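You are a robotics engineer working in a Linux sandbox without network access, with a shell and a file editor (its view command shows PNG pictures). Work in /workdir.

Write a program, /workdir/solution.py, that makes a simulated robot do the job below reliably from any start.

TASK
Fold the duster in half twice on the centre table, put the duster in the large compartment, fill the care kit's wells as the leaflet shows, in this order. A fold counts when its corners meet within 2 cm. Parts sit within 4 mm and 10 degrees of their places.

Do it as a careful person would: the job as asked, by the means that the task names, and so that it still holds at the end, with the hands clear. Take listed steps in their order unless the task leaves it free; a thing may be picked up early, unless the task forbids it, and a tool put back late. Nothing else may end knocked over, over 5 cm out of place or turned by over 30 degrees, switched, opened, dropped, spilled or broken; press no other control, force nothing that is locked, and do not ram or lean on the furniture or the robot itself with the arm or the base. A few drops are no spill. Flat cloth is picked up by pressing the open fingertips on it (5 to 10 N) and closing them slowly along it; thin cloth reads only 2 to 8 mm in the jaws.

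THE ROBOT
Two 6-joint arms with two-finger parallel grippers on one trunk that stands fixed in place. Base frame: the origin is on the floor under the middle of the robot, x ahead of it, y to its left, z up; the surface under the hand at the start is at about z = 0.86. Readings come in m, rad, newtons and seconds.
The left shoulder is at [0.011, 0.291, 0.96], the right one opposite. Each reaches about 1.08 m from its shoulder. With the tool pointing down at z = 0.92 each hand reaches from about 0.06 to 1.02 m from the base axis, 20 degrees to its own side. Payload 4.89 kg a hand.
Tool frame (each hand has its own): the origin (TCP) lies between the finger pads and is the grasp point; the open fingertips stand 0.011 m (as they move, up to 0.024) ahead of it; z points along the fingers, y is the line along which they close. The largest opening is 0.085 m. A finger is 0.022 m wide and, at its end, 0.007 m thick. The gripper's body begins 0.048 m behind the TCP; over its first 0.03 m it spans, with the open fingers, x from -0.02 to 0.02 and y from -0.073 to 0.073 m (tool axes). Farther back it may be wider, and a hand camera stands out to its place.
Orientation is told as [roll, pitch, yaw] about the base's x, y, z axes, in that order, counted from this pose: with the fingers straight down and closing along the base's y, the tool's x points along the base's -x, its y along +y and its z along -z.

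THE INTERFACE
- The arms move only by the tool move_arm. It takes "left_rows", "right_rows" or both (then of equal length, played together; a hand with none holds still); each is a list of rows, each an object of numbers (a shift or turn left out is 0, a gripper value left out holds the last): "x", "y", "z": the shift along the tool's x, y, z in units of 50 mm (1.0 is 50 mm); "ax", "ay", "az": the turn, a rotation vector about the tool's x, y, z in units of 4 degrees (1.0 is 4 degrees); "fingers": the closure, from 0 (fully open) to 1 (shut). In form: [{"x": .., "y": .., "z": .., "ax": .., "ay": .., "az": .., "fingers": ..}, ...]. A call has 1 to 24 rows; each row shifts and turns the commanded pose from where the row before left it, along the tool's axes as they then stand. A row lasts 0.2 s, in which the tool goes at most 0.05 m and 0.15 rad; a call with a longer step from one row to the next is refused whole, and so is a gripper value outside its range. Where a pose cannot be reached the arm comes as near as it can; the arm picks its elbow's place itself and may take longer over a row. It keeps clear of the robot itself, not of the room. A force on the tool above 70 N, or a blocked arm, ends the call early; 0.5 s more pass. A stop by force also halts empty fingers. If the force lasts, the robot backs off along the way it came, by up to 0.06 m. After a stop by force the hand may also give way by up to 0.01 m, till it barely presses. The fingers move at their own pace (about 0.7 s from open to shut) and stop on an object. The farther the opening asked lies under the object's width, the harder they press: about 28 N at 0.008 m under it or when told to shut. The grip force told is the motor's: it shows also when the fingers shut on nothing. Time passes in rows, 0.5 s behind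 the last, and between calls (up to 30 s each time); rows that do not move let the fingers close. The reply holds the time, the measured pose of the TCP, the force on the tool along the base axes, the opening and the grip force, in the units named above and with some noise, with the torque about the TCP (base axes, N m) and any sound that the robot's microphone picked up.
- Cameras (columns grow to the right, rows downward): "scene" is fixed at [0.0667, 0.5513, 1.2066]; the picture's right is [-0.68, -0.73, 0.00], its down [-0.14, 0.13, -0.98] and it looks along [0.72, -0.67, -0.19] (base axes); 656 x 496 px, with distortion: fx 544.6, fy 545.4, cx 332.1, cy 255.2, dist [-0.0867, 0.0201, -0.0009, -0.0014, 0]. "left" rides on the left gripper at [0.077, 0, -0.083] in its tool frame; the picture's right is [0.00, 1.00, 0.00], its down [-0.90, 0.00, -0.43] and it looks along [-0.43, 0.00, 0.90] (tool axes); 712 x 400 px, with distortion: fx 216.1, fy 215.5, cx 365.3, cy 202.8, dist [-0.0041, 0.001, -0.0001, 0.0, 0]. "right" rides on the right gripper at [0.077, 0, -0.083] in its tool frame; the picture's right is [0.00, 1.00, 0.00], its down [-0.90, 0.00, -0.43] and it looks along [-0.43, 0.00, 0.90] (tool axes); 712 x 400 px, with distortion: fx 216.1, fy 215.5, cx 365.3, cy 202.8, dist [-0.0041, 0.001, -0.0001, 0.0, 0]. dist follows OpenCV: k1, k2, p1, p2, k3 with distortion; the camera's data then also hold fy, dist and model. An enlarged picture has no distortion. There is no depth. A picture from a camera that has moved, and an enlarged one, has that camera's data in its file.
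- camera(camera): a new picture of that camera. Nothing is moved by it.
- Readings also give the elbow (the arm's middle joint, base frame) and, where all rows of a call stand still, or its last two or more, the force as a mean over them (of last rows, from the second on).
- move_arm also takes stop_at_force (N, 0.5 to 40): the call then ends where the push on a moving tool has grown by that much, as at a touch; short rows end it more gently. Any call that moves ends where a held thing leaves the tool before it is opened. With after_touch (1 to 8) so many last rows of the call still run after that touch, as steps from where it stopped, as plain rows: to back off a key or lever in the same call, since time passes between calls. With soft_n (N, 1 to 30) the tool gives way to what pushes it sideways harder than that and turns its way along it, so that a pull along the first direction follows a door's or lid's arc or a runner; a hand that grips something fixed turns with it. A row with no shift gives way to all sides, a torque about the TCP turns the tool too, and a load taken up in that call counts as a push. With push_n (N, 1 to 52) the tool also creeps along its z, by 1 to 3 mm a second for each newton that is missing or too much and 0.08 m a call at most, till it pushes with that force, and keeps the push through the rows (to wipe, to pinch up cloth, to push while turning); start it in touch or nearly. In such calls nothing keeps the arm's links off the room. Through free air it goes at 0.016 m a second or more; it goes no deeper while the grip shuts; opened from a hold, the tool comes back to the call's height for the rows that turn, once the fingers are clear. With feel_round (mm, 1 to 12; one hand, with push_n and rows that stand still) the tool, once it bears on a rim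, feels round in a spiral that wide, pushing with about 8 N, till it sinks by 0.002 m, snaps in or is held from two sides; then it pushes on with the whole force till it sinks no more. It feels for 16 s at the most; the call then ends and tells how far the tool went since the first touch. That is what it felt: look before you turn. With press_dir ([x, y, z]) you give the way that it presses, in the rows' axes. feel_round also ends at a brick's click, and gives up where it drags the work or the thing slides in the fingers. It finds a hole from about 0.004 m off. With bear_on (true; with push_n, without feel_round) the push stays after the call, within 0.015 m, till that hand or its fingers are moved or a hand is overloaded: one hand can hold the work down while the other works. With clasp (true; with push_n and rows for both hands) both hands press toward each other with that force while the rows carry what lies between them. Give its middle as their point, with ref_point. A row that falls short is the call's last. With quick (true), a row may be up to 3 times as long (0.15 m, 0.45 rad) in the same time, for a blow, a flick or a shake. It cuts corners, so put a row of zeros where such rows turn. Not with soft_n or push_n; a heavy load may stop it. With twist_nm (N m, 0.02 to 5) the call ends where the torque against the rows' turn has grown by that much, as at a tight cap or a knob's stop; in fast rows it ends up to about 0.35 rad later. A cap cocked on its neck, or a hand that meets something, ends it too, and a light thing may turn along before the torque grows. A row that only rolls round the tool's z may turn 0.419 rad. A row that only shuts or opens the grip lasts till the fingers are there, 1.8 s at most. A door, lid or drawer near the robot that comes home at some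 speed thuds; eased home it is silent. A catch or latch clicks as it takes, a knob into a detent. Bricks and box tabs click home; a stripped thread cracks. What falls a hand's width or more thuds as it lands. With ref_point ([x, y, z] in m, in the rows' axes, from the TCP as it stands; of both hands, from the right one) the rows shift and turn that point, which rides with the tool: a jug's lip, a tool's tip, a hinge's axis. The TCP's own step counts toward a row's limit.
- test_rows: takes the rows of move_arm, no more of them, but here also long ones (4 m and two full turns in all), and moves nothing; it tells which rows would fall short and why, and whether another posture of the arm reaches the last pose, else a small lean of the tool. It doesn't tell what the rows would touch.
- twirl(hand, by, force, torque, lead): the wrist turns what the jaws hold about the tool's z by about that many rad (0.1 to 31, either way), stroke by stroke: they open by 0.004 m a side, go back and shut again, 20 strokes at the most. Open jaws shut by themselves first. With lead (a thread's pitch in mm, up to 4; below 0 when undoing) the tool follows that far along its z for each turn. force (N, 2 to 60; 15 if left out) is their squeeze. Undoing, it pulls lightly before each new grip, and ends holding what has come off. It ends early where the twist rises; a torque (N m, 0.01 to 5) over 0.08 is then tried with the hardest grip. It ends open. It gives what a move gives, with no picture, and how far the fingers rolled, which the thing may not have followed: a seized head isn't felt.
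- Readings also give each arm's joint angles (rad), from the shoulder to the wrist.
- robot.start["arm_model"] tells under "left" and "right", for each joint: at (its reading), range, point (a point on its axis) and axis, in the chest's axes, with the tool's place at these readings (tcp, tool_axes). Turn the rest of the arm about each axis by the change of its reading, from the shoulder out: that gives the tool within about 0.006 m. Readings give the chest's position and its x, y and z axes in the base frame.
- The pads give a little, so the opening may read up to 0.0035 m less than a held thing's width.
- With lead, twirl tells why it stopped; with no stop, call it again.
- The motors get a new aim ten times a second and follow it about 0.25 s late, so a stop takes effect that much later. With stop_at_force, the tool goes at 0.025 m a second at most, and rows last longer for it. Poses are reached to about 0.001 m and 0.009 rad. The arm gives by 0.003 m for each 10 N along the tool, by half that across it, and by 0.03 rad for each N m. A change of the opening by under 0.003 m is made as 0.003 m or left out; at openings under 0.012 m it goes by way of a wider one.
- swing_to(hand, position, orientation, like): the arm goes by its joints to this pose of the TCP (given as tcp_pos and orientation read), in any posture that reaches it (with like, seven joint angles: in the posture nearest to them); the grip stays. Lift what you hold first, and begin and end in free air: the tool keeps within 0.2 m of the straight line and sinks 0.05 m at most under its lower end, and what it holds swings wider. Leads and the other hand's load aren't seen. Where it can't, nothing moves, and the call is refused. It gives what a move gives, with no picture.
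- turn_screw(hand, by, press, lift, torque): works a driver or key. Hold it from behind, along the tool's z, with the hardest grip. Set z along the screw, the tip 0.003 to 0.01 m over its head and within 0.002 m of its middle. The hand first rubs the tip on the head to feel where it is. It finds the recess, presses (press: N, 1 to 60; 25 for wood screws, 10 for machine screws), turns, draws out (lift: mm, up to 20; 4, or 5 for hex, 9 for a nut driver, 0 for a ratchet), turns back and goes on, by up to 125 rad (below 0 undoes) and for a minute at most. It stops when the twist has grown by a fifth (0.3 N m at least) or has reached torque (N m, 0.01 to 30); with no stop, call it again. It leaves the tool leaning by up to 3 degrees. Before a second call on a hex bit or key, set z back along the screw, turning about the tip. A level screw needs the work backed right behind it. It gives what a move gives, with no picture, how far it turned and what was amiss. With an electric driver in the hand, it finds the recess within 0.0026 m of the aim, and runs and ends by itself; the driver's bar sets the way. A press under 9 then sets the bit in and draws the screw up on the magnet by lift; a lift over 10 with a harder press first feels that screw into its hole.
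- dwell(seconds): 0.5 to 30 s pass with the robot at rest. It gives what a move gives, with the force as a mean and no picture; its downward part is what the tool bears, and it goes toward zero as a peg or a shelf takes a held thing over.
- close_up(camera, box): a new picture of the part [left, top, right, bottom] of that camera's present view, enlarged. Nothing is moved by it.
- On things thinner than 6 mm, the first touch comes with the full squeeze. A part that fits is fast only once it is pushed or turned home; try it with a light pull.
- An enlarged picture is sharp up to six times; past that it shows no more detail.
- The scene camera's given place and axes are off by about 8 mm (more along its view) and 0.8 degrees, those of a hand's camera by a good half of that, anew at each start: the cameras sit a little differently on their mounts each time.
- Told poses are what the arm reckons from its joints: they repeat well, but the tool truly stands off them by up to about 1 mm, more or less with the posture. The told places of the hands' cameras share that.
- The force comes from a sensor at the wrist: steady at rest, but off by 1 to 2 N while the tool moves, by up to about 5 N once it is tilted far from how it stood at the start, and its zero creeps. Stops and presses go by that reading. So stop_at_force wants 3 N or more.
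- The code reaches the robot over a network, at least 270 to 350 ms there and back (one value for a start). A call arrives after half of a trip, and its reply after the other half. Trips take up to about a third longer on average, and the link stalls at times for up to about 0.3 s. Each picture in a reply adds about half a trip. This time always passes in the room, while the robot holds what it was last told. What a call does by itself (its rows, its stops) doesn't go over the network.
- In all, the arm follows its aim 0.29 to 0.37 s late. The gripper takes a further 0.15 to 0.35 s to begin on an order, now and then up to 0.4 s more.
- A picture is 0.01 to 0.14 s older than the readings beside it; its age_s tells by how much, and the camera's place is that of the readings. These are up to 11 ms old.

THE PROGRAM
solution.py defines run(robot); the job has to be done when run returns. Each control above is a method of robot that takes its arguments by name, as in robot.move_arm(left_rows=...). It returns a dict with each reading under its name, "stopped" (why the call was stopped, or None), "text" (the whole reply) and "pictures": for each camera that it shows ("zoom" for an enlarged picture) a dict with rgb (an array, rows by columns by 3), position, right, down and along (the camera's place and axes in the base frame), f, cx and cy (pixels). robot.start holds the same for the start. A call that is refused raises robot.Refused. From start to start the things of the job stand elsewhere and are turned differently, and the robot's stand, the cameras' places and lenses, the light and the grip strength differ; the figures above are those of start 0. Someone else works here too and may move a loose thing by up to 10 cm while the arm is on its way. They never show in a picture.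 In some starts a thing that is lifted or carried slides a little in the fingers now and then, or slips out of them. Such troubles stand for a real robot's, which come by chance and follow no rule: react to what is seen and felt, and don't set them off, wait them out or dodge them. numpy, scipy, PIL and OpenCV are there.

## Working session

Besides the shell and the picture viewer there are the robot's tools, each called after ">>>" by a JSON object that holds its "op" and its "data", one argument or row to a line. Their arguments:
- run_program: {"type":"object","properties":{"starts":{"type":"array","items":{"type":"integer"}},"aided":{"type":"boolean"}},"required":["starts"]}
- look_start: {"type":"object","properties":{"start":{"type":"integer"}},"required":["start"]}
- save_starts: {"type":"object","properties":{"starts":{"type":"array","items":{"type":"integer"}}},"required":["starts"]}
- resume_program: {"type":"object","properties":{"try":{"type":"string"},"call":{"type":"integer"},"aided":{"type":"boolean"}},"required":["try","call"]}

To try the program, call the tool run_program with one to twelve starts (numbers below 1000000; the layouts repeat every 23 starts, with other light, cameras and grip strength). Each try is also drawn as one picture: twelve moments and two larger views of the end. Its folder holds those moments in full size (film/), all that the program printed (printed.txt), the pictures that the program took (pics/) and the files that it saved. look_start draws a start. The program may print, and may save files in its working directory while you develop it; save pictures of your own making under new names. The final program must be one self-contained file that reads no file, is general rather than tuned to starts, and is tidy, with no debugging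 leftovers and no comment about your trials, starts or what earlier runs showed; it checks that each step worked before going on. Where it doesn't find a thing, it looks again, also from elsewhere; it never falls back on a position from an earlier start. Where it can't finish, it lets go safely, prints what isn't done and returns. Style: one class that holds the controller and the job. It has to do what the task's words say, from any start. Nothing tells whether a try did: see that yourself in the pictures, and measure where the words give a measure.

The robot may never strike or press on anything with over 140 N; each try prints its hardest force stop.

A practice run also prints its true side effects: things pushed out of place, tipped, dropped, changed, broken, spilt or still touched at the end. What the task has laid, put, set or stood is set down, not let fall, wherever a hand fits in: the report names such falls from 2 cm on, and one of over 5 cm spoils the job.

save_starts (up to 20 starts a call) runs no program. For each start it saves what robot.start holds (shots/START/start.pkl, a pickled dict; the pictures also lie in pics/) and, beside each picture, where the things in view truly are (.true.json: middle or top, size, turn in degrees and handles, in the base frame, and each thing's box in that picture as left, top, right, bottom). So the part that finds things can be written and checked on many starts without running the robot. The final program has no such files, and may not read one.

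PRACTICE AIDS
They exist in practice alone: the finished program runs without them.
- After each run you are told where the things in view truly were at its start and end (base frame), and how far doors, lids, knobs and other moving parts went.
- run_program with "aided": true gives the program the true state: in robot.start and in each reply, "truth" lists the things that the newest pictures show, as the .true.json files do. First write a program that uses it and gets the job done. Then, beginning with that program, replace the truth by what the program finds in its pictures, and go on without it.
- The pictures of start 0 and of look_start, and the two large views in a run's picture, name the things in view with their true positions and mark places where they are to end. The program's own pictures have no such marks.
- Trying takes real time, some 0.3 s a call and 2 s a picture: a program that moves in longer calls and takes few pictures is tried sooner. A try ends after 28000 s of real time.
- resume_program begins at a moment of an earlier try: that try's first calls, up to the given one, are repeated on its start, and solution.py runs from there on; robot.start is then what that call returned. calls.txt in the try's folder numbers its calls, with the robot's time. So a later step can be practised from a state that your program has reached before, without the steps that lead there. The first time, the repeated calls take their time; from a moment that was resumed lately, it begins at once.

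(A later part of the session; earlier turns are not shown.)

```bash
cd /workdir; cat src/00_head.py src/10_util.py src/15_cloth.py src/20_motion.py
```

```text
"""Fold the duster twice, stow it in the care kit and fill the kit's wells."""
import itertools

import cv2
import numpy as np
from scipy import ndimage
from scipy.optimize import least_squares
from scipy.spatial.transform import Rotation

HANDS = ("right", "left")
UP = np.array([0.0, 0.0, 1.0])
TOOL_DOWN = np.diag([-1.0, 1.0, -1.0])
CORNERS = np.array(list(itertools.product((-1.0, 1.0), repeat=3)))

# Arms and grippers (m).
SIDE = {"right": 1.0, "left": -1.0}
SHOULDER = {"right": np.array([0.06, -0.42, 0.96]), "left": np.array([0.06, 0.42, 0.96])}
UPPER_ARM, FOREARM, WRIST_ASIDE, WRIST_LINK, WRIST_TO_TCP = 0.425, 0.392, 0.134, 0.1, 0.242
STRETCH = 0.803
FULL_OPENING = 0.085
CAMERA_MOUNT = np.array([0.077, 0.0, -0.083])
CAMERA_AXES = np.array([[0.0, -0.903, -0.43], [1.0, 0.0, 0.0], [0.0, -0.43, 0.903]])
CLEAR_SIGHT = np.array([-0.15, 0.0, 0.989])

# Heights (m), and rectangles (near, far, right, left) measured from the middle of the case.
TABLE, BOARD, CASE_FLOOR, PLATE, RIM = 0.86, 0.87, 0.875, 0.89, 0.896
BOARD_SIZE = np.array([0.296, 0.444])
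CASE_AREA = (-0.105, 0.105, -0.165, 0.165)
PLATE_AREA = (-0.1, 0.1, -0.16, -0.048)
COMPARTMENT_AREA = (-0.1, 0.1, -0.042, 0.16)
UNSEEN = np.array([1.0, 0.0, TABLE]), np.eye(3), np.array([0.5, 1.0, 0.11])

# The leaflet's parts in its order: the well's place in the case, the cylinders (radius, from, to, colour)
# that make up the part, and whether a lid's seam marks its top.
PARTS = {
    "fret oil": {"well": (0.072, -0.132), "seam": False,
                 "shape": [(0.013, 0.0, 0.054, "yellow"), (0.0088, 0.064, 0.082, "black")]},
    "polish": {"well": (0.072, -0.076), "seam": False,
               "shape": [(0.017, 0.0, 0.07, "blue"), (0.0088, 0.08, 0.1, "black")]},
    "slide": {"well": (0.024, -0.132), "seam": False, "shape": [(0.012, 0.0, 0.058, "brass")]},
    "brush": {"well": (0.024, -0.076), "seam": False,
              "shape": [(0.0105, 0.0, 0.046, "green"), (0.0113, 0.046, 0.0715, "bristle")]},
    "lube stick": {"well": (-0.024, -0.132), "seam": True, "shape": [(0.009, 0.0, 0.046, "black")]},
    "pin tube": {"well": (-0.024, -0.076), "seam": True, "shape": [(0.011, 0.0, 0.05, "purple")]},
    "wax pot": {"well": (-0.072, -0.132), "seam": True, "shape": [(0.015, 0.0, 0.036, "white")]},
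    "pick tin": {"well": (-0.072, -0.076), "seam": True, "shape": [(0.018, 0.0, 0.034, "red")]},
}
WELL_PLAY = 0.0008
CARRY_STEP = 0.016
SEAM = 0.8
SURE, LIKELY = 0.45, 0.22
TAKING_ROOM, LEAVING_ROOM, SAG = 0.014, 0.007, 0.005

# The duster's side, and where it is pinched: how far beside a corner, how far within the hem and from what opening.
DUSTER = 0.29
BESIDE, WITHIN, PINCH_OPENING = 0.016, 0.013, 0.038

# The fingertips' way (ahead, up) for a fold, from where the trailing hem comes to lie; and into the compartment, from its middle.
FOLD_PATH = (-0.08, 0.3), (0.185, 0.1), (0.15, 0.122), (0.085, 0.088), (0.042, 0.04), (0.022, 0.008)
STOW_PATH = (0.06, 0.185), (0.065, 0.135), (-0.045, 0.012)

# Ranges of hue (degrees), saturation and brightness, with the grey board as white, and the step in tone
# to be expected at a thing's edge; the most telling colours first.
COLOURS = {
    "blue": ((200, 245), (0.25, 2), (0.1, 9), 0.35),
    "purple": ((255, 305), (0.2, 2), (0.1, 9), 0.35),
    "red": ((-15, 13), (0.35, 2), (0.2, 9), 0.35),
    "green": ((75, 165), (0.15, 2), (0.1, 9), 0.35),
    "yellow": ((40, 66), (0.42, 2), (0.4, 9), 0.3),
    "brass": ((29, 54), (0.52, 2), (-1, 9), 0.35),
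    "bristle": ((10, 44), (0.12, 0.55), (-1, 0.78), 0.5),
    "black": ((-99, 999), (-1, 0.42), (-1, 0.7), 0.7),
    "white": ((-99, 999), (-1, 0.22), (0.8, 9), 0.2),
}


class Trouble(Exception):
    """A step did not work out."""


def vec(*numbers):
    return np.array(numbers, float)


def unit(v):
    return v / np.maximum(np.linalg.norm(v, axis=-1, keepdims=True), 1e-12)


def heading(angle):
    return vec(np.cos(angle), np.sin(angle), 0.0)


def at_height(point, z):
    return vec(point[0], point[1], z)


def turn(rotation_vector):
    return Rotation.from_rotvec(rotation_vector).as_matrix()


def tool_axes(pointing, closing):
    """The tool's axes, as columns, for a pointing and a closing direction."""
    z = unit(pointing)
    y = unit(closing - np.sum(closing * z, -1, keepdims=True) * z)
    return np.stack([np.cross(y, z), y, z], -1)


def tip_ahead(opening):
    """How far the fingertips stand ahead of the TCP."""
    return np.interp(opening, [0.0, 0.021, 0.042, 0.064, 0.085], [0.024, 0.0235, 0.0215, 0.0175, 0.011])


def project(view, points):
    """Pixels at which a view shows points of the base frame."""
    local = (points - view["position"]) @ view["axes"]
    depth = np.maximum(local[..., 2], 1e-3)
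    x, y = local[..., 0] / depth, local[..., 1] / depth
    k1, k2, p1, p2, k3 = view["dist"]
    r2 = np.minimum(x * x + y * y, 5.0)
    gain = 1 + r2 * (k1 + r2 * (k2 + r2 * k3))
    u = x * gain + 2 * p1 * x * y + p2 * (r2 + 2 * x * x)
    v = y * gain + 2 * p2 * x * y + p1 * (r2 + 2 * y * y)
    return np.stack([u, v], -1) * view["focal"] + view["centre"]


def sample(image, pixels):
    """Bilinear values of an image at a two-dimensional array of pixels."""
    pixels = np.clip(pixels, -10, 4000).astype(np.float32)
    return cv2.remap(image, pixels, None, cv2.INTER_LINEAR, borderMode=cv2.BORDER_CONSTANT)


def box_distance(points, box):
    """Signed distance of points from a box (centre, axes, half sizes)."""
    centre, axes, half = box
    beyond = np.abs((points - centre) @ axes) - half
    return np.linalg.norm(np.maximum(beyond, 0), axis=-1) + np.minimum(beyond.max(-1), 0)


def placed(frame, points):
    """Base-frame places of points given in a level frame (x, y, turn)."""
    return at_height(frame, 0) + points @ turn(frame[2] * UP).T


def in_frame(frame, points):
    return (points - at_height(frame, 0)) @ turn(frame[2] * UP)


def box_on(frame, area, bottom, top):
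    near, far, right, left = area
    return (placed(frame, vec(near + far, right + left, bottom + top) / 2), turn(frame[2] * UP),
            vec(far - near, left - right, top - bottom) / 2)


def freedom(axis, rise=1e-5, lean=1e-4):
    """The shifts and turns, as rows of their likely size, by which a resting part may be off its supposed pose."""
    if axis[2] > 0.99:
        return np.diag([0.02, 0.02, rise]), lean * np.eye(3)[:2]
    tipping = unit(np.cross(axis, UP))
    return np.diag([0.02, 0.02, rise]), np.array([lean * tipping, 0.15 * np.cross(axis, tipping)])


def inside(points, area, margin=0.0):
    near, far, right, left = area
    return ((points[..., 0] > near - margin) & (points[..., 0] < far + margin)
            & (points[..., 1] > right - margin) & (points[..., 1] < left + margin))


def widened(area, by, aside=None):
    aside = by if aside is None else aside
    return area[0] - by, area[1] + by, area[2] - aside, area[3] + aside


def grid(area, step, z):
    near, far, right, left = area
    x, y = np.meshgrid(np.arange(near, far, step), np.arange(right, left, step), indexing="ij")
    return np.stack([x, y, np.full_like(x, z)], -1)


def pixels_per_metre(view, point):
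    return view["focal"][0] / np.maximum((point - view["position"]) @ view["axes"][:, 2], 0.03)


def likeness(view, colour):
    """How well each pixel fits a colour, from 0 to 1."""
    if colour not in view["likeness"]:
        fit = 1.0
        for channel, (low, high), softness in zip(cv2.split(view["hsv"]), COLOURS[colour][:3], (8, 0.12, 0.25)):
            fit = fit * np.clip(0.5 + np.minimum(channel - low, high - channel) / softness, 0, 1)
        view["likeness"][colour] = fit.astype(np.float32)
    return view["likeness"][colour]


def outline(view, foot, axis, cylinder, count=8, head=None):
    """For arrays of cylinders: points on the outline, their pixels, outward normals and shares of its length.

    What a head (a second cylinder, further up the axis) covers or joins has no share.
    """
    radius, low, high = cylinder[:3]
    eye = view["position"] - foot
    along = np.sum(eye * axis, -1, keepdims=True)
    near = unit(eye - along * axis + 1e-9)
    grazing = np.arccos(np.minimum(radius / np.maximum(np.sum(eye * near, -1, keepdims=True), 1e-9), 1))
    arc, line = np.linspace(-1, 1, 2 * count, endpoint=False), np.linspace(0, 1, count, endpoint=False)
    angle = np.concatenate([np.where(along > high, np.pi + arc * (np.pi - grazing), -arc * grazing), 0 * line - grazing,
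                            np.where(along < low, np.pi - arc * (np.pi - grazing), arc * grazing), 0 * line + grazing], -1)
    height = np.concatenate([0 * arc + high, high + line * (low - high), 0 * arc + low, low + line * (high - low)])
    points = (foot[:, None] + height[:, None] * axis[:, None] + radius * np.cos(angle)[..., None] * near[:, None]
              + radius * np.sin(angle)[..., None] * np.cross(axis, near)[:, None])
    pixels = project(view, points)
    tangent = np.roll(pixels[:, ::2], -1, 1) - pixels[:, ::2]
    points, pixels = points[:, 1::2], pixels[:, 1::2]
    normal = tangent[..., ::-1] * vec(1, -1)
    normal *= np.sign(np.sum(normal * (pixels - pixels.mean(1, keepdims=True)), (1, 2)))[:, None, None]
    length = np.linalg.norm(normal, axis=-1) * ((grazing > 0) | (angle[:, 1::2] != 0))
    share = length / np.maximum(length.sum(1, keepdims=True), 1e-9)
    if head is not None:
        height = height[1::2]
        share = share * ((height < high) | (along > high + np.sum(eye * near, -1, keepdims=True)))
        for level in np.linspace(head[1], head[2], 3):
            sight = points + ((level - height) / np.maximum(along - height, 1e-3))[..., None] * (view["position"] - points)
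            share = share * (np.linalg.norm(sight - (foot + level * axis)[:, None], axis=-1) > head[0] + 0.0005)
    return points, pixels, unit(normal), share


def nearest_edges(image, pixels, normals, reach, tint=None, depth=0.0):
    """The strongest edge along each normal, near ones preferred: its pixel and its steepness.

    Without a tint the image has to brighten there; with one, edges with that tint a depth inside, and not outside, are preferred.
    """
    steps = np.arange(-np.ceil(reach) - 1, np.ceil(reach) + 1.1, 0.5)
    line = pixels[:, None] + steps[:, None] * normals[:, None]
    slope = 2 * np.gradient(sample(image, line), axis=1)
    appeal = 1 / (1 + (steps / reach) ** 2)
    if tint is not None:
        slope = np.linalg.norm(slope, axis=-1)
        within, without = (sample(tint, line + side * depth * normals[:, None]) for side in (-1, 1))
        appeal = appeal * (0.3 + within) * (1.3 - without)
    peak = (slope[:, 1:-1] >= slope[:, :-2]) & (slope[:, 1:-1] > slope[:, 2:])
    best = 1 + np.argmax(peak * (np.sqrt(np.maximum(slope, 0)) * appeal)[:, 1:-1], 1)
    before, at, after = (slope[np.arange(len(best)), best + k] for k in (-1, 0, 1))
    offset = steps[best] + np.clip(0.25 * (before - after) / np.minimum(before - 2 * at + after, -1e-9), -0.5, 0.5)
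    return pixels + offset[:, None] * normals, at * peak.any(1) * (np.abs(offset) <= reach)


def cloth_mask(redness, shown):
    """The largest patch that is redder than the wood, cut out along its sharpest border; None if there is none."""
    smooth = cv2.blur(redness, (9, 9))[shown]
    wood, cloth = np.percentile(smooth, 15), np.percentile(smooth, 98.5)
    wood = np.median(smooth[smooth < (wood + cloth) / 2])
    level = (redness - wood) / max(cloth - wood, 1e-3)
    labels, count = ndimage.label(ndimage.binary_opening((level > 0.4) & shown, iterations=4))
    if count == 0 or cloth - wood < 0.1:
        return None
    core = labels == 1 + np.argmax(np.bincount(labels.ravel())[1:])
    table = ndimage.binary_erosion(level < 0.18, iterations=2) | ~shown | (ndimage.distance_transform_edt(~core) > 45)
    image = np.dstack([np.clip(60 + 150 * level, 0, 255).astype(np.uint8)] * 3)
    flooded = cv2.watershed(image, np.where(core, 2, table).astype(np.int32))
    return ndimage.binary_opening(ndimage.binary_fill_holes(flooded == 2), iterations=2)


def border_of(mask):
    """Points round a mask (row, column, 0), anticlockwise and one cell apart."""
    contour = max(cv2.findContours(mask.astype(np.uint8), cv2.RETR_EXTERNAL, cv2.CHAIN_APPROX_NONE)[0], key=len)
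    points = ndimage.gaussian_filter1d(contour[:, 0, ::-1].astype(float), 1.5, axis=0, mode="wrap")
    points = np.vstack([points, points[0]])
    along = np.concatenate([[0], np.cumsum(np.linalg.norm(np.diff(points, axis=0), axis=1))])
    steps = np.arange(0, along[-1], 1.0)
    points = np.stack([np.interp(steps, along, points[:, 0]), np.interp(steps, along, points[:, 1]), 0 * steps], 1)
    return points + np.cross(unit(np.roll(points, -2, 0) - np.roll(points, 2, 0)), UP)


def stretch_of(border, first, last):
    """The border's points from one index to another, either way round."""
    way = 1 if last > first else -1
    return border[np.arange(first, last + way, way) % len(border)]


def line_through(points):
    """The middle and the direction of a row of points, and how far they stray from that line."""
    middle = points.mean(0)
    _, spread, axes = np.linalg.svd(points - middle, full_matrices=False)
    return middle, axes[0] * np.sign(axes[0] @ (points[-1] - points[0])), spread[1] / np.sqrt(len(points))


def corners_of(border):
    """The border's sharp outward turns: where their sides meet, the ways along them and how square they are (0 to 1)."""
    before, after = unit(border - np.roll(border, 12, 0)), unit(np.roll(border, -12, 0) - border)
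    turning = np.arctan2(np.cross(before, after)[:, 2], np.sum(before * after, 1))
    corners = []
    for index in np.flatnonzero((turning > 0.6) & (turning == ndimage.maximum_filter1d(turning, 25, mode="wrap"))):
        (a, back, wavy), (b, on, wavier) = (line_through(stretch_of(border, index + 6 * way, index + 36 * way)) for way in (-1, 1))
        angle = np.arccos(np.clip(back @ on, -1, 1))
        point = a + back * np.cross(b - a, on)[2] / np.cross(back, on)[2] if 0.5 < angle < 2.3 else border[index]
        gap = np.linalg.norm(point - border[index])
        square = np.exp(-((angle - np.pi / 2) / 0.35) ** 2 - (wavy ** 2 + wavier ** 2) / 0.0012 ** 2 - (gap / 0.009) ** 2)
        corners.append({"index": index, "point": point if gap < 0.008 else border[index], "sides": {-1: back, 1: on},
                        "inward": np.cross(UP, unit(before[index] + after[index])), "square": square, "angle": angle, "wavy": np.hypot(wavy, wavier), "gap": gap})
    return corners


def straight_run(border, index, way):
    """Over how many points the border runs straight on from an index."""
    points = stretch_of(border, index + 4 * way, index + 310 * way) - border[(index + 4 * way) % len(border)]
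    for count in range(20, len(points), 2):
        if np.abs(np.cross(points[:count], unit(points[count]))[:, 2]).max() > 0.003 + 0.00003 * count:
            break
    return 4 + np.argmax(points[:count] @ unit(points[count // 2]) - np.abs(np.cross(points[:count], unit(points[3 * count // 4]))[:, 2]))

class CareKitJob:
    """The controller and the job."""

    def __init__(self, robot):
        self.robot = robot
        self.state = dict(robot.start)
        self.aim = {hand: self.pose(hand) for hand in HANDS}
        self.mount = {hand: np.zeros(6) for hand in HANDS}
        self.fixtures = {"table": [(vec(1.0, 0.0, TABLE - 0.5), np.eye(3), vec(0.6, 2.0, 0.5))]}
        self.white = {hand: None for hand in HANDS}
        self.case = None
        self.bench = None
        self.board = None
        self.zone = None
        self.lining = 0.0
        self.seated = set()
        self.grip = None
        self.parts = {}
        self.load = {hand: None for hand in HANDS}

    # ---- readings and plain motion ----

    def call(self, control, **arguments):
        reply = getattr(self.robot, control)(**arguments)
        self.state.update(reply)
        return reply

    def pose(self, hand):
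        axes = Rotation.from_euler("xyz", self.state[hand + "_orientation"]).as_matrix() @ TOOL_DOWN
        return vec(*self.state[hand + "_tcp_pos"]), axes

    def width(self, hand):
        return self.state[hand + "_grip_width"]

    def play(self, paths, opening=None, **options):
        """Runs paths of equal length (hand: positions, axes); returns why they stopped, if they did."""
        rows = {}
        for hand, (points, axes) in paths.items():
            before = np.concatenate([[self.aim[hand][1]], axes[:-1]])
            steps = np.diff(points, axis=0, prepend=[self.aim[hand][0]])
            shifts = np.einsum("nij,ni->nj", before, steps) / 0.05
            turns = Rotation.from_matrix(before.transpose(0, 2, 1) @ axes).as_rotvec(degrees=True) / 4
            rows[hand] = [dict(zip(("x", "y", "z", "ax", "ay", "az"), map(float, row)))
                          for row in np.hstack([shifts, turns])]
            if opening is not None:
                for row, value in zip(rows[hand], np.broadcast_to(opening, len(points))):
                    row["fingers"] = float(np.clip(1 - value / FULL_OPENING, 0, 1))
        stop = None
        for first in range(0, len(points), 24):
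            reply = self.call("move_arm", **{hand + "_rows": rows[hand][first:first + 24] for hand in rows}, **options)
            stop = reply["stopped"] or ("out of reach" if "out of reach" in reply["text"] else None)
            if stop:
                break
        for hand, (points, axes) in paths.items():
            measured = self.pose(hand)
            strayed = np.linalg.norm(measured[0] - points[-1]) > 0.0025 or np.abs(measured[1] - axes[-1]).max() > 0.03
            self.aim[hand] = measured if stop or strayed else (points[-1], axes[-1])
        return stop

    def trace(self, ways, step=0.045, swing=0.13):
        """Row poses from the present aims through waypoints (each hand: pose), clear of the wrist's end stops."""
        now = {hand: self.aim[hand] for hand in ways[0]}
        pieces = {hand: [] for hand in now}
        for way in ways:
            ends, count = {}, 1
            for hand, (point, axes) in way.items():
                both = np.array([now[hand][0], point]), np.array([now[hand][1], axes])
                roll = self.skeleton(hand, *both)["roll"]
                ends[hand] = both[0], both[1][:, :, 2], roll
                angle = max(Rotation.from_matrix(both[1][0].T @ axes).magnitude(), abs(roll[1] - roll[0]))
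                count = max(count, int(np.ceil(max(np.linalg.norm(point - both[0][0]) / step, angle / swing) - 1e-6)))
            while True:
                share = np.linspace(0, 1, count + 1)[:, None]
                piece = {hand: self.rolled(hand, *(e[0] + share * (e[1] - e[0]) for e in ends[hand])) for hand in way}
                fastest = max(Rotation.from_matrix(axes[:-1].transpose(0, 2, 1) @ axes[1:]).magnitude().max()
                              for _, axes in piece.values())
                if fastest < 0.147 or count > 200:
                    break
                count += 1
            for hand, (points, axes) in piece.items():
                pieces[hand].append((points[1:], axes[1:]))
            now = way
        return {hand: tuple(np.concatenate(column) for column in zip(*pieces[hand])) for hand in pieces}

    def move(self, ways, step=0.045, opening=None, **options):
        return self.play(self.trace(ways, step), opening, **options)

    def shift(self, hands, by, **options):
        return self.move([{hand: (self.aim[hand][0] + by, self.aim[hand][1]) for hand in hands}], **options)

    def stay(self, hands, rows, opening=None, **options):
        return self.play({hand: tuple(np.repeat([a], rows, 0) for a in self.aim[hand]) for hand in hands},
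                         opening, **options)

    # ---- arm model and clearances ----

    @staticmethod
    def skeleton(hand, points, axes):
        """The arm's joints, its stretch and the wrist's roll for arrays of tool poses."""
        pointing = axes[..., 2]
        wrist = points - WRIST_TO_TCP * pointing
        out = wrist - SHOULDER[hand]
        aside = np.arcsin(WRIST_ASIDE / np.maximum(np.hypot(out[:, 0], out[:, 1]), 0.2))
        azimuth = np.arctan2(out[:, 1], out[:, 0]) - SIDE[hand] * aside
        ahead = np.stack([np.cos(azimuth), np.sin(azimuth), 0 * azimuth], -1)
        across = np.cross(UP, ahead)
        link = unit(np.cross(pointing, across))
        knuckle = wrist - WRIST_LINK * link
        root = knuckle - SIDE[hand] * WRIST_ASIDE * across
        span = root - SHOULDER[hand]
        stretch = np.linalg.norm(span, axis=-1)
        along = (stretch ** 2 + UPPER_ARM ** 2 - FOREARM ** 2) / (2 * stretch)
        rise = np.sqrt(np.maximum(UPPER_ARM ** 2 - along ** 2, 0))
        elbow = SHOULDER[hand] + along[:, None] * unit(span) + rise[:, None] * np.cross(unit(span), across)
        side = np.cross(pointing, link)
        roll = np.arctan2(-np.sum(axes[..., 0] * side, -1), -np.sum(axes[..., 0] * link, -1))
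        return {"wrist": wrist, "link": link, "side": side, "knuckle": knuckle, "root": root, "elbow": elbow,
                "stretch": stretch, "roll": roll, "skew": np.abs(np.sum(pointing * across, -1))}

    def rolled(self, hand, points, pointing, roll):
        """Tool poses from positions, pointing directions and the wrist's roll."""
        pointing = unit(pointing)
        arm = self.skeleton(hand, points, np.stack([pointing] * 3, -1))
        x = -np.cos(roll) * arm["link"] - np.sin(roll) * arm["side"]
        return points, np.stack([x, np.cross(pointing, x), pointing], -1)

    def reachable(self, hand, points, axes, stretch=STRETCH):
        arm = self.skeleton(hand, points, axes)
        return ((arm["stretch"] < stretch) & (arm["stretch"] > 0.2) & (np.abs(arm["roll"]) < 2.95)
                & (arm["skew"] < 0.9) & (arm["link"][:, 2] > -0.9))

    @staticmethod
    def finger_balls(opening):
        """Balls (x, y, z, radius in the tool frame) that outline the two fingers' ends."""
        half, tip = opening / 2, tip_ahead(opening)
        outline = [(0.0, 0.0), (0.007, 0.0), (0.0125, 0.007), (0.0125, 0.022), (0.0125, 0.036), (0.0, 0.012), (0.0, 0.025)]
        return np.array([(x, s * (half + y), tip - back, 0.0)
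                         for s in (-1, 1) for y, back in outline for x in (-0.011, 0.0, 0.011)])

    @staticmethod
    def hand_balls(opening):
        """Balls that outline the linkage, the gripper's body and the camera."""
        half, tip = opening / 2, tip_ahead(opening)
        bend = 0.05 + 0.08 * opening
        links = [(x, s * y, z, 0.011) for s in (-1, 1) for x in (-0.008, 0.008) for y, z in (
            (half + 0.004, tip - 0.046), (half + 0.022, tip - 0.051), ((half + 0.022 + bend) / 2, tip - 0.07),
            (bend + 0.002, tip - 0.09))]
        body = [(0, -0.012, -0.066, 0.02), (0, 0.012, -0.066, 0.02), (0, -0.024, -0.087, 0.02), (0, 0.024, -0.087, 0.02),
                (-0.04, 0, -0.096, 0.021), (0.081, -0.008, -0.099, 0.022), (0.081, 0.008, -0.099, 0.022),
                (0.055, 0, -0.113, 0.012)]
        return np.array(links + body + [(0, 0, z, 0.043) for z in np.arange(-0.118, -0.28, -0.035)])

    def balls(self, hand, points, axes, opening, fingers=True, loaded=True):
        """Centres (pose, ball, 3) and radii of the balls that cover hand, load, wrist and forearm."""
        local = [self.hand_balls(opening)]
        if fingers:
            local.append(self.finger_balls(opening))
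            if loaded and self.load[hand] is not None:
                local.append(self.load[hand])
        local = np.vstack(local)
        arm = self.skeleton(hand, points, axes)
        bones = [(arm["wrist"], arm["knuckle"], (-0.2, 0.35, 0.7, 1.0)), (arm["knuckle"], arm["root"], (0.33, 0.66, 1.0, 1.2)),
                 (arm["root"], arm["elbow"], np.arange(0.12, 1.0, 0.12))]
        joints = np.stack([a + share * (b - a) for a, b, shares in bones for share in shares], 1)
        centres = np.concatenate([points[:, None] + local[:, :3] @ axes.transpose(0, 2, 1), joints], 1)
        return centres, np.concatenate([local[:, 3], np.full(joints.shape[1], 0.046)])

    def distance(self, points, skip=()):
        """Signed distance of points from the known fixtures and parts."""
        nearest = np.full(points.shape[:-1], np.inf)
        for name, (solid, *hollows) in self.fixtures.items():
            if name not in skip:
                gaps = [box_distance(points, solid)] + [-box_distance(points, hollow) for hollow in hollows]
                nearest = np.minimum(nearest, np.max(gaps, 0))
        for name, part in self.parts.items():
            if name not in skip:
                nearest = np.minimum(nearest, self.part_distance(name, part, points))
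        return nearest

    def part_distance(self, name, part, points):
        along = (points - part["foot"]) @ part["axis"]
        radial = np.sqrt(np.maximum(np.sum((points - part["foot"]) ** 2, -1) - along ** 2, 0))
        nearest = np.inf
        for radius, low, high, _ in PARTS[name]["shape"]:
            a, b = radial - radius, np.maximum(low - along, along - high)
            nearest = np.minimum(nearest, np.hypot(np.maximum(a, 0), np.maximum(b, 0)) + np.minimum(np.maximum(a, b), 0))
        return nearest

    def clearance(self, hand, points, axes, opening, skip=(), loaded=True):
        centres, radii = self.balls(hand, points, axes, opening, loaded=loaded)
        return (self.distance(centres, skip) - radii).min(-1)

    def arms_apart(self, right, left, opening=0.04):
        """The gap between the two arms for pairs of poses."""
        (a, ra), (b, rb) = (self.balls(hand, *poses, opening, fingers=False) for hand, poses in zip(HANDS, (right, left)))
        squares = np.sum(a * a, -1)[:, :, None] + np.sum(b * b, -1)[:, None] - 2 * a @ b.transpose(0, 2, 1)
        return (np.sqrt(np.maximum(squares, 0)) - ra[:, None] - rb).min((1, 2))

    def apart_from_other(self, hand, points, axes):
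        poses = {other: tuple(a[None] for a in self.aim[other]) for other in HANDS}
        poses[hand] = points, axes
        return self.arms_apart(poses["right"], poses["left"], FULL_OPENING)

    # ---- planned motion ----

    @staticmethod
    def leanings(axes, most=1.0):
        """The given tool axes leant in all directions, least lean first, and the angles of lean."""
        vectors = np.array([np.zeros(3)] + [angle * heading(direction) for angle in np.arange(0.1, most + 0.01, 0.1)
                                            for direction in np.arange(12) * np.pi / 6])
        return turn(vectors) @ axes, np.linalg.norm(vectors, axis=1)

    def within_reach(self, hand, point, axes):
        """The pose at a point with the least lean from the given axes that the arm reaches."""
        leant, _ = self.leanings(axes)
        good = self.reachable(hand, np.broadcast_to(point, (len(leant), 3)), leant, STRETCH - 0.004)
        return point, leant[np.argmax(good)]

    def travel(self, goals, opening=None, skip=(), margin=0.012, step=0.045):
        """Takes one or both hands to poses on the lowest way that is clear of everything."""
        size = {hand: max(self.width(hand), opening or 0.0) for hand in goals}
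        best = None
        for height, back in [(0, 0)] + list(itertools.product((*np.arange(0.93, 1.05, 0.015), 1.08, 1.13, 1.19), (0.0, 0.1))):
            def over(hand, pose):
                home = unit(at_height(SHOULDER[hand] - pose[0], 0))
                return self.within_reach(hand, at_height(pose[0] + back * home, max(pose[0][2], height)), pose[1])
            ways = [{hand: over(hand, poses[hand]) for hand in goals} for poses in (self.aim, goals)] if height else []
            fine = self.trace(ways + [goals], 0.012, 0.06)
            score = np.inf
            for hand, path in fine.items():
                gaps = self.clearance(hand, *path, size[hand], skip)
                travelled = np.cumsum(np.linalg.norm(np.diff(path[0], axis=0, prepend=path[0][:1]), axis=1))
                wanted = np.minimum(gaps[0] + 0.1 * travelled, gaps[-1] + 0.1 * (travelled[-1] - travelled)) - 0.002
                score = min(score, (gaps - np.minimum(wanted, margin)).min())
                if not self.reachable(hand, *path, STRETCH + 0.01).all():
                    score = min(score, -0.05)
            apart = (self.arms_apart(fine["right"], fine["left"]) if len(goals) == 2
                     else self.apart_from_other(hand, *fine[hand]))
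            score = min(score, apart.min() - min(0.01, apart[0], apart[-1]))
            if best is None or score > best[0]:
                best = score, ways
            if score >= 0:
                break
        if best[0] < 0.004 - margin:
            raise Trouble("no clear way for the arm")
        stop = self.move(best[1] + [goals], step, opening)
        if stop:
            raise Trouble("the arm was stopped: " + stop)

    def rest_pose(self, hand):
        return vec(0.45, -SIDE[hand] * 0.36, 1.17), TOOL_DOWN

    def rest(self, *hands):
        away = {hand: self.rest_pose(hand) for hand in hands
                if np.linalg.norm(self.aim[hand][0] - self.rest_pose(hand)[0]) > 0.02}
        if away:
            self.travel(away)
```

```bash
cd /workdir; cat src/dbg.py e9.py cl.py cv.py rp.py ed.py mk.sh
```

```text
import pickle, time, sys
_log = open('log.txt', 'w');_job=[];_dump=open('views.pkl','wb');LIMIT=[900]
def log(*a):
    _log.write('%4.0f '%(_job[0].state['time_s'] if _job else 0)+' '.join(str(np.round(x, 3 if np.abs(x).max()<1.5 else 1).tolist()) if isinstance(x, (np.ndarray, np.floating, float)) else str(x).replace('\n',' ')[:150] for x in a) + '\n'); _log.flush()
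def thing(s, name):
    for t in s.state.get('truth', []):
        if t['name'] == name: s.__dict__.setdefault('_seen', {})[name] = t
    return s.__dict__.get('_seen', {}).get(name)
TN=dict(zip(PARTS,['fret oil bottle','polish bottle','guitar slide','dusting brush','lube stick','bridge pin tube','wax pot','pick tin']))
def _err(s,name,part):
    t=[t for t in s.state.get('truth', []) if t['name']==TN[name]]
    if not t:return 'err ?'
    return 'err %s tilt %s/%.0f'%(np.round((part['foot']+part['axis']*s.length(name)/2-t[0]['centre'])*1000,1).tolist(),t[0]['tilt'],np.degrees(np.arccos(np.clip(part['axis'][2],-1,1))))
CareKitJob.err=_err
_init=CareKitJob.__init__
def _i(s,r):_init(s,r);_job.append(s)
CareKitJob.__init__=_i
_call=CareKitJob.call
def _c(s,control,**k):
    if s.state['time_s']-s.robot.start['time_s']>LIMIT[0]:raise RuntimeError('time limit')
    return _call(s,control,**k)
CareKitJob.call=_c
_view=CareKitJob.view_of;_n=[0]
def _v(s,hand,picture):
    v=_view(s,hand,picture);f=sys._getframe(2);by=[]
    while f and len(by)<3:by.append(f.f_code.co_name);f=f.f_back
    d={k:v[k] for k in('hand','told','focal','centre','dist','tool','opening')};d['png']=cv2.imencode('.png',np.ascontiguousarray(v['rgb']),[cv2.IMWRITE_PNG_COMPRESSION,1])[1]
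    pickle.dump(dict(view=d,by=by,t=s.state['time_s'],truth=s.state.get('truth'),job={k:x for k,x in s.__dict__.items() if k not in('robot','state','_seen') and not callable(x)},state={k:x for k,x in s.state.items() if k not in('pictures','truth','text')}),_dump);_dump.flush()
    return v
CareKitJob.view_of=_v

def _note(s,tag):
    d=thing(s,'duster');o=vec(s.bench[0]+s.zone[0],s.bench[1]+s.zone[2],TABLE)
    f=lambda P:' '.join('(%d,%d,%d)'%tuple(np.round((vec(*p)-o)*1000)) for p in P)
    log(tag,d['lies_open'],f(d['own_corners']),'| tips',f(s.tips()),'w',vec(s.width('right'),s.width('left'))*1000+1e-3,'F',np.round([s.state[h+'_contact_force'] for h in HANDS]).astype(int).tolist() if tag in('pressed','taut','down') else '')
CareKitJob.note=_note
def _cerr(s,pts):
    C=np.array(thing(s,'duster')['own_corners'])[:,:2];D=np.linalg.norm(pts[:,None,:2]-C,axis=-1)
    return ' '.join('c%d:%d'%(d.argmin(),d.min()*1000) for d in D)+' span %d'%(np.linalg.norm(pts[1]-pts[0])*1000)
CareKitJob.cloth_err=_cerr

def guarded(f):
    def run(robot):
        import traceback
        try:f(robot)
        except Exception:_log.write(traceback.format_exc()[-700:]);_log.flush()
    return run
@guarded
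def run(robot):
    s=CareKitJob(robot);t0=time.time();LIMIT[0]=520
    s.rest('left');s.find_case();s.rest('right');s.find_work_area();log('zone',np.array(s.zone),s.fixtures['dispenser'][0][0]-s.fixtures['dispenser'][0][2]-at_height(s.case,0))
    s.fixtures['unseen']=[UNSEEN];s.adjust_left_camera();s.rest('left')
    s.survey();s.clear_work_area()
    s.stow(*s.fold_duster());s.rest('left');s.look('right',placed(s.case,vec(0,.06,PLATE)),.3,vec(.13,.13,0));s.note('END')
import sys,re,glob
# compact cloth log: cl.py run [starts] ; env K = keywords
import os
K=os.environ.get('K','SPREAD|FOLD|SEEN|STOW|TROUBLE|Error|Trouble|END').split('|')
for d in ([f'runs/{sys.argv[1]}_start{s}' for s in sys.argv[2:]] or sorted(glob.glob(f'runs/{sys.argv[1]}_*'))):
    print('==',d[5:])
    for l in open(d+'/log.txt'):
        if any(k in l for k in K):
            if 'SEEN' in l and not os.environ.get('FULL'):l=l.split('(')[0]
            print(l.rstrip()[:170])
# montage of the duster's plan views: cv.py run starts...
from rp import *
import os
ims=[];N=int(os.environ.get('N',6));K=int(os.environ.get('SKIP',0))
for s in sys.argv[2:]:
    row=[]
    for r in [r for r in recs(f'{sys.argv[1]}_start{s}') if r['by'][0]=='see_duster'][K:K+N]:
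        j,v=load(r);near,far,right,left=j.zone
        d=j.duster_in(v,(near+.002,far,right-.04,left))
        if d is None:continue
        H=sorted((j.edge_holds(d) if d['area']>.33*DUSTER**2 else [])+j.tip_holds(d),key=lambda h:-h['worth'])
        t=tr(r,'duster');im=paint(j,d,t and t['own_corners'],H[0] if H else None)[:400,:470].copy()
        row.append(text(im,'%s t%d %.2f'%(s,r['t'],d['area']/DUSTER**2)))
    ims+=row+[np.zeros((9,9,3),np.uint8)]*(N-len(row))
mont('a',ims,N,float(os.environ.get('SC',0.62)))
# replay of dumped views
import sys,time,pickle,glob
sys.path.insert(0,'/workdir')
def log(*a):pass
exec(''.join(open(f).read() for f in sorted(glob.glob('/workdir/src/[0-8]*.py'))))
from ds import mont
import fake
TN=dict(zip(PARTS,['fret oil bottle','polish bottle','guitar slide','dusting brush','lube stick','bridge pin tube','wax pot','pick tin']))
CareKitJob.err=CareKitJob.note=CareKitJob.cloth_err=lambda *a:''
def recs(run):
    f=open('/workdir/runs/%s/views.pkl'%run,'rb')
    while True:
        try:yield pickle.load(f)
        except (EOFError,pickle.UnpicklingError):return
_F=fake.Fake(0)
def load(r):
    j=CareKitJob(_F);j.__dict__.update(pickle.loads(pickle.dumps(r['job'])));j.state=dict(r['state']);v=dict(r['view']);v['rgb']=cv2.imdecode(v.pop('png'),1)
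    return j,j.developed(v)
def tr(r,name):
    return next((t for t in r['truth'] or [] if t['name']==TN.get(name,name)),None)
def draw(j,n,v,p,im,col=(255,0,255)):
    for c,pts,pix,nn,sh in j.outlines(n,v,p['foot'][None],p['axis'][None],16):
        for q,w in zip(pix[0],sh[0]):
            if w>0 and np.abs(q).max()<2000:cv2.circle(im,tuple(np.round(q).astype(int).tolist()),2,col,-1)
    return im
def text(im,s):cv2.putText(im,s,(4,20),0,0.7,(255,255,0),2);return im

def paint(j,d,truth=None,hold=None):
    c=d['cells'];im=np.clip(d['colours']*170,0,255).astype(np.uint8).copy();o=c[0,0];R=turn(j.bench[2]*UP)
    px=lambda p:tuple(np.round(((vec(*p)-o)@R)[1::-1]*1000).astype(int).tolist())
    for p in d['border'][::3]:cv2.circle(im,px(p),0,(0,0,255),-1)
    for k in d['corners']:
        cv2.circle(im,px(k['point']),4,(0,0,0),1);cv2.putText(im,'%d'%(k['mark']*100),np.add(px(k['point']),(5,-5)).tolist(),0,0.55,(0,0,0),2)
    for i,p in enumerate(truth or []):cv2.drawMarker(im,px(p),(0,160,0),0,12,2)
    if hold is not None:cv2.line(im,px(hold['points'][0]),px(hold['points'][1]),(255,0,255) if hold['inward'] is None else (0,120,255),2)
    return im
def sub(f,a,b,n=1):
    f='/workdir/src/'+f+'.py';s=open(f).read();assert a in s,(f,a[:70]);open(f,'w').write(s.replace(a,b,n))
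def method(f,name,new):
    """replace a whole method"""
    import re
    f='/workdir/src/'+f+'.py';s=open(f).read();m=re.search(r'(    @staticmethod\n)?    def '+name+r'\(.*?(?=\n    (def |@static|# ----)|\Z)',s,re.S);assert m,name
    open(f,'w').write(s[:m.start()]+new.strip('\n')+'\n'+s[m.end():] if new.strip() else s[:m.start()]+s[m.end()+1:])
#!/bin/bash
cd /workdir; cat src/[0-8]*.py src/dbg.py "$@" > /workdir/solution.py
```

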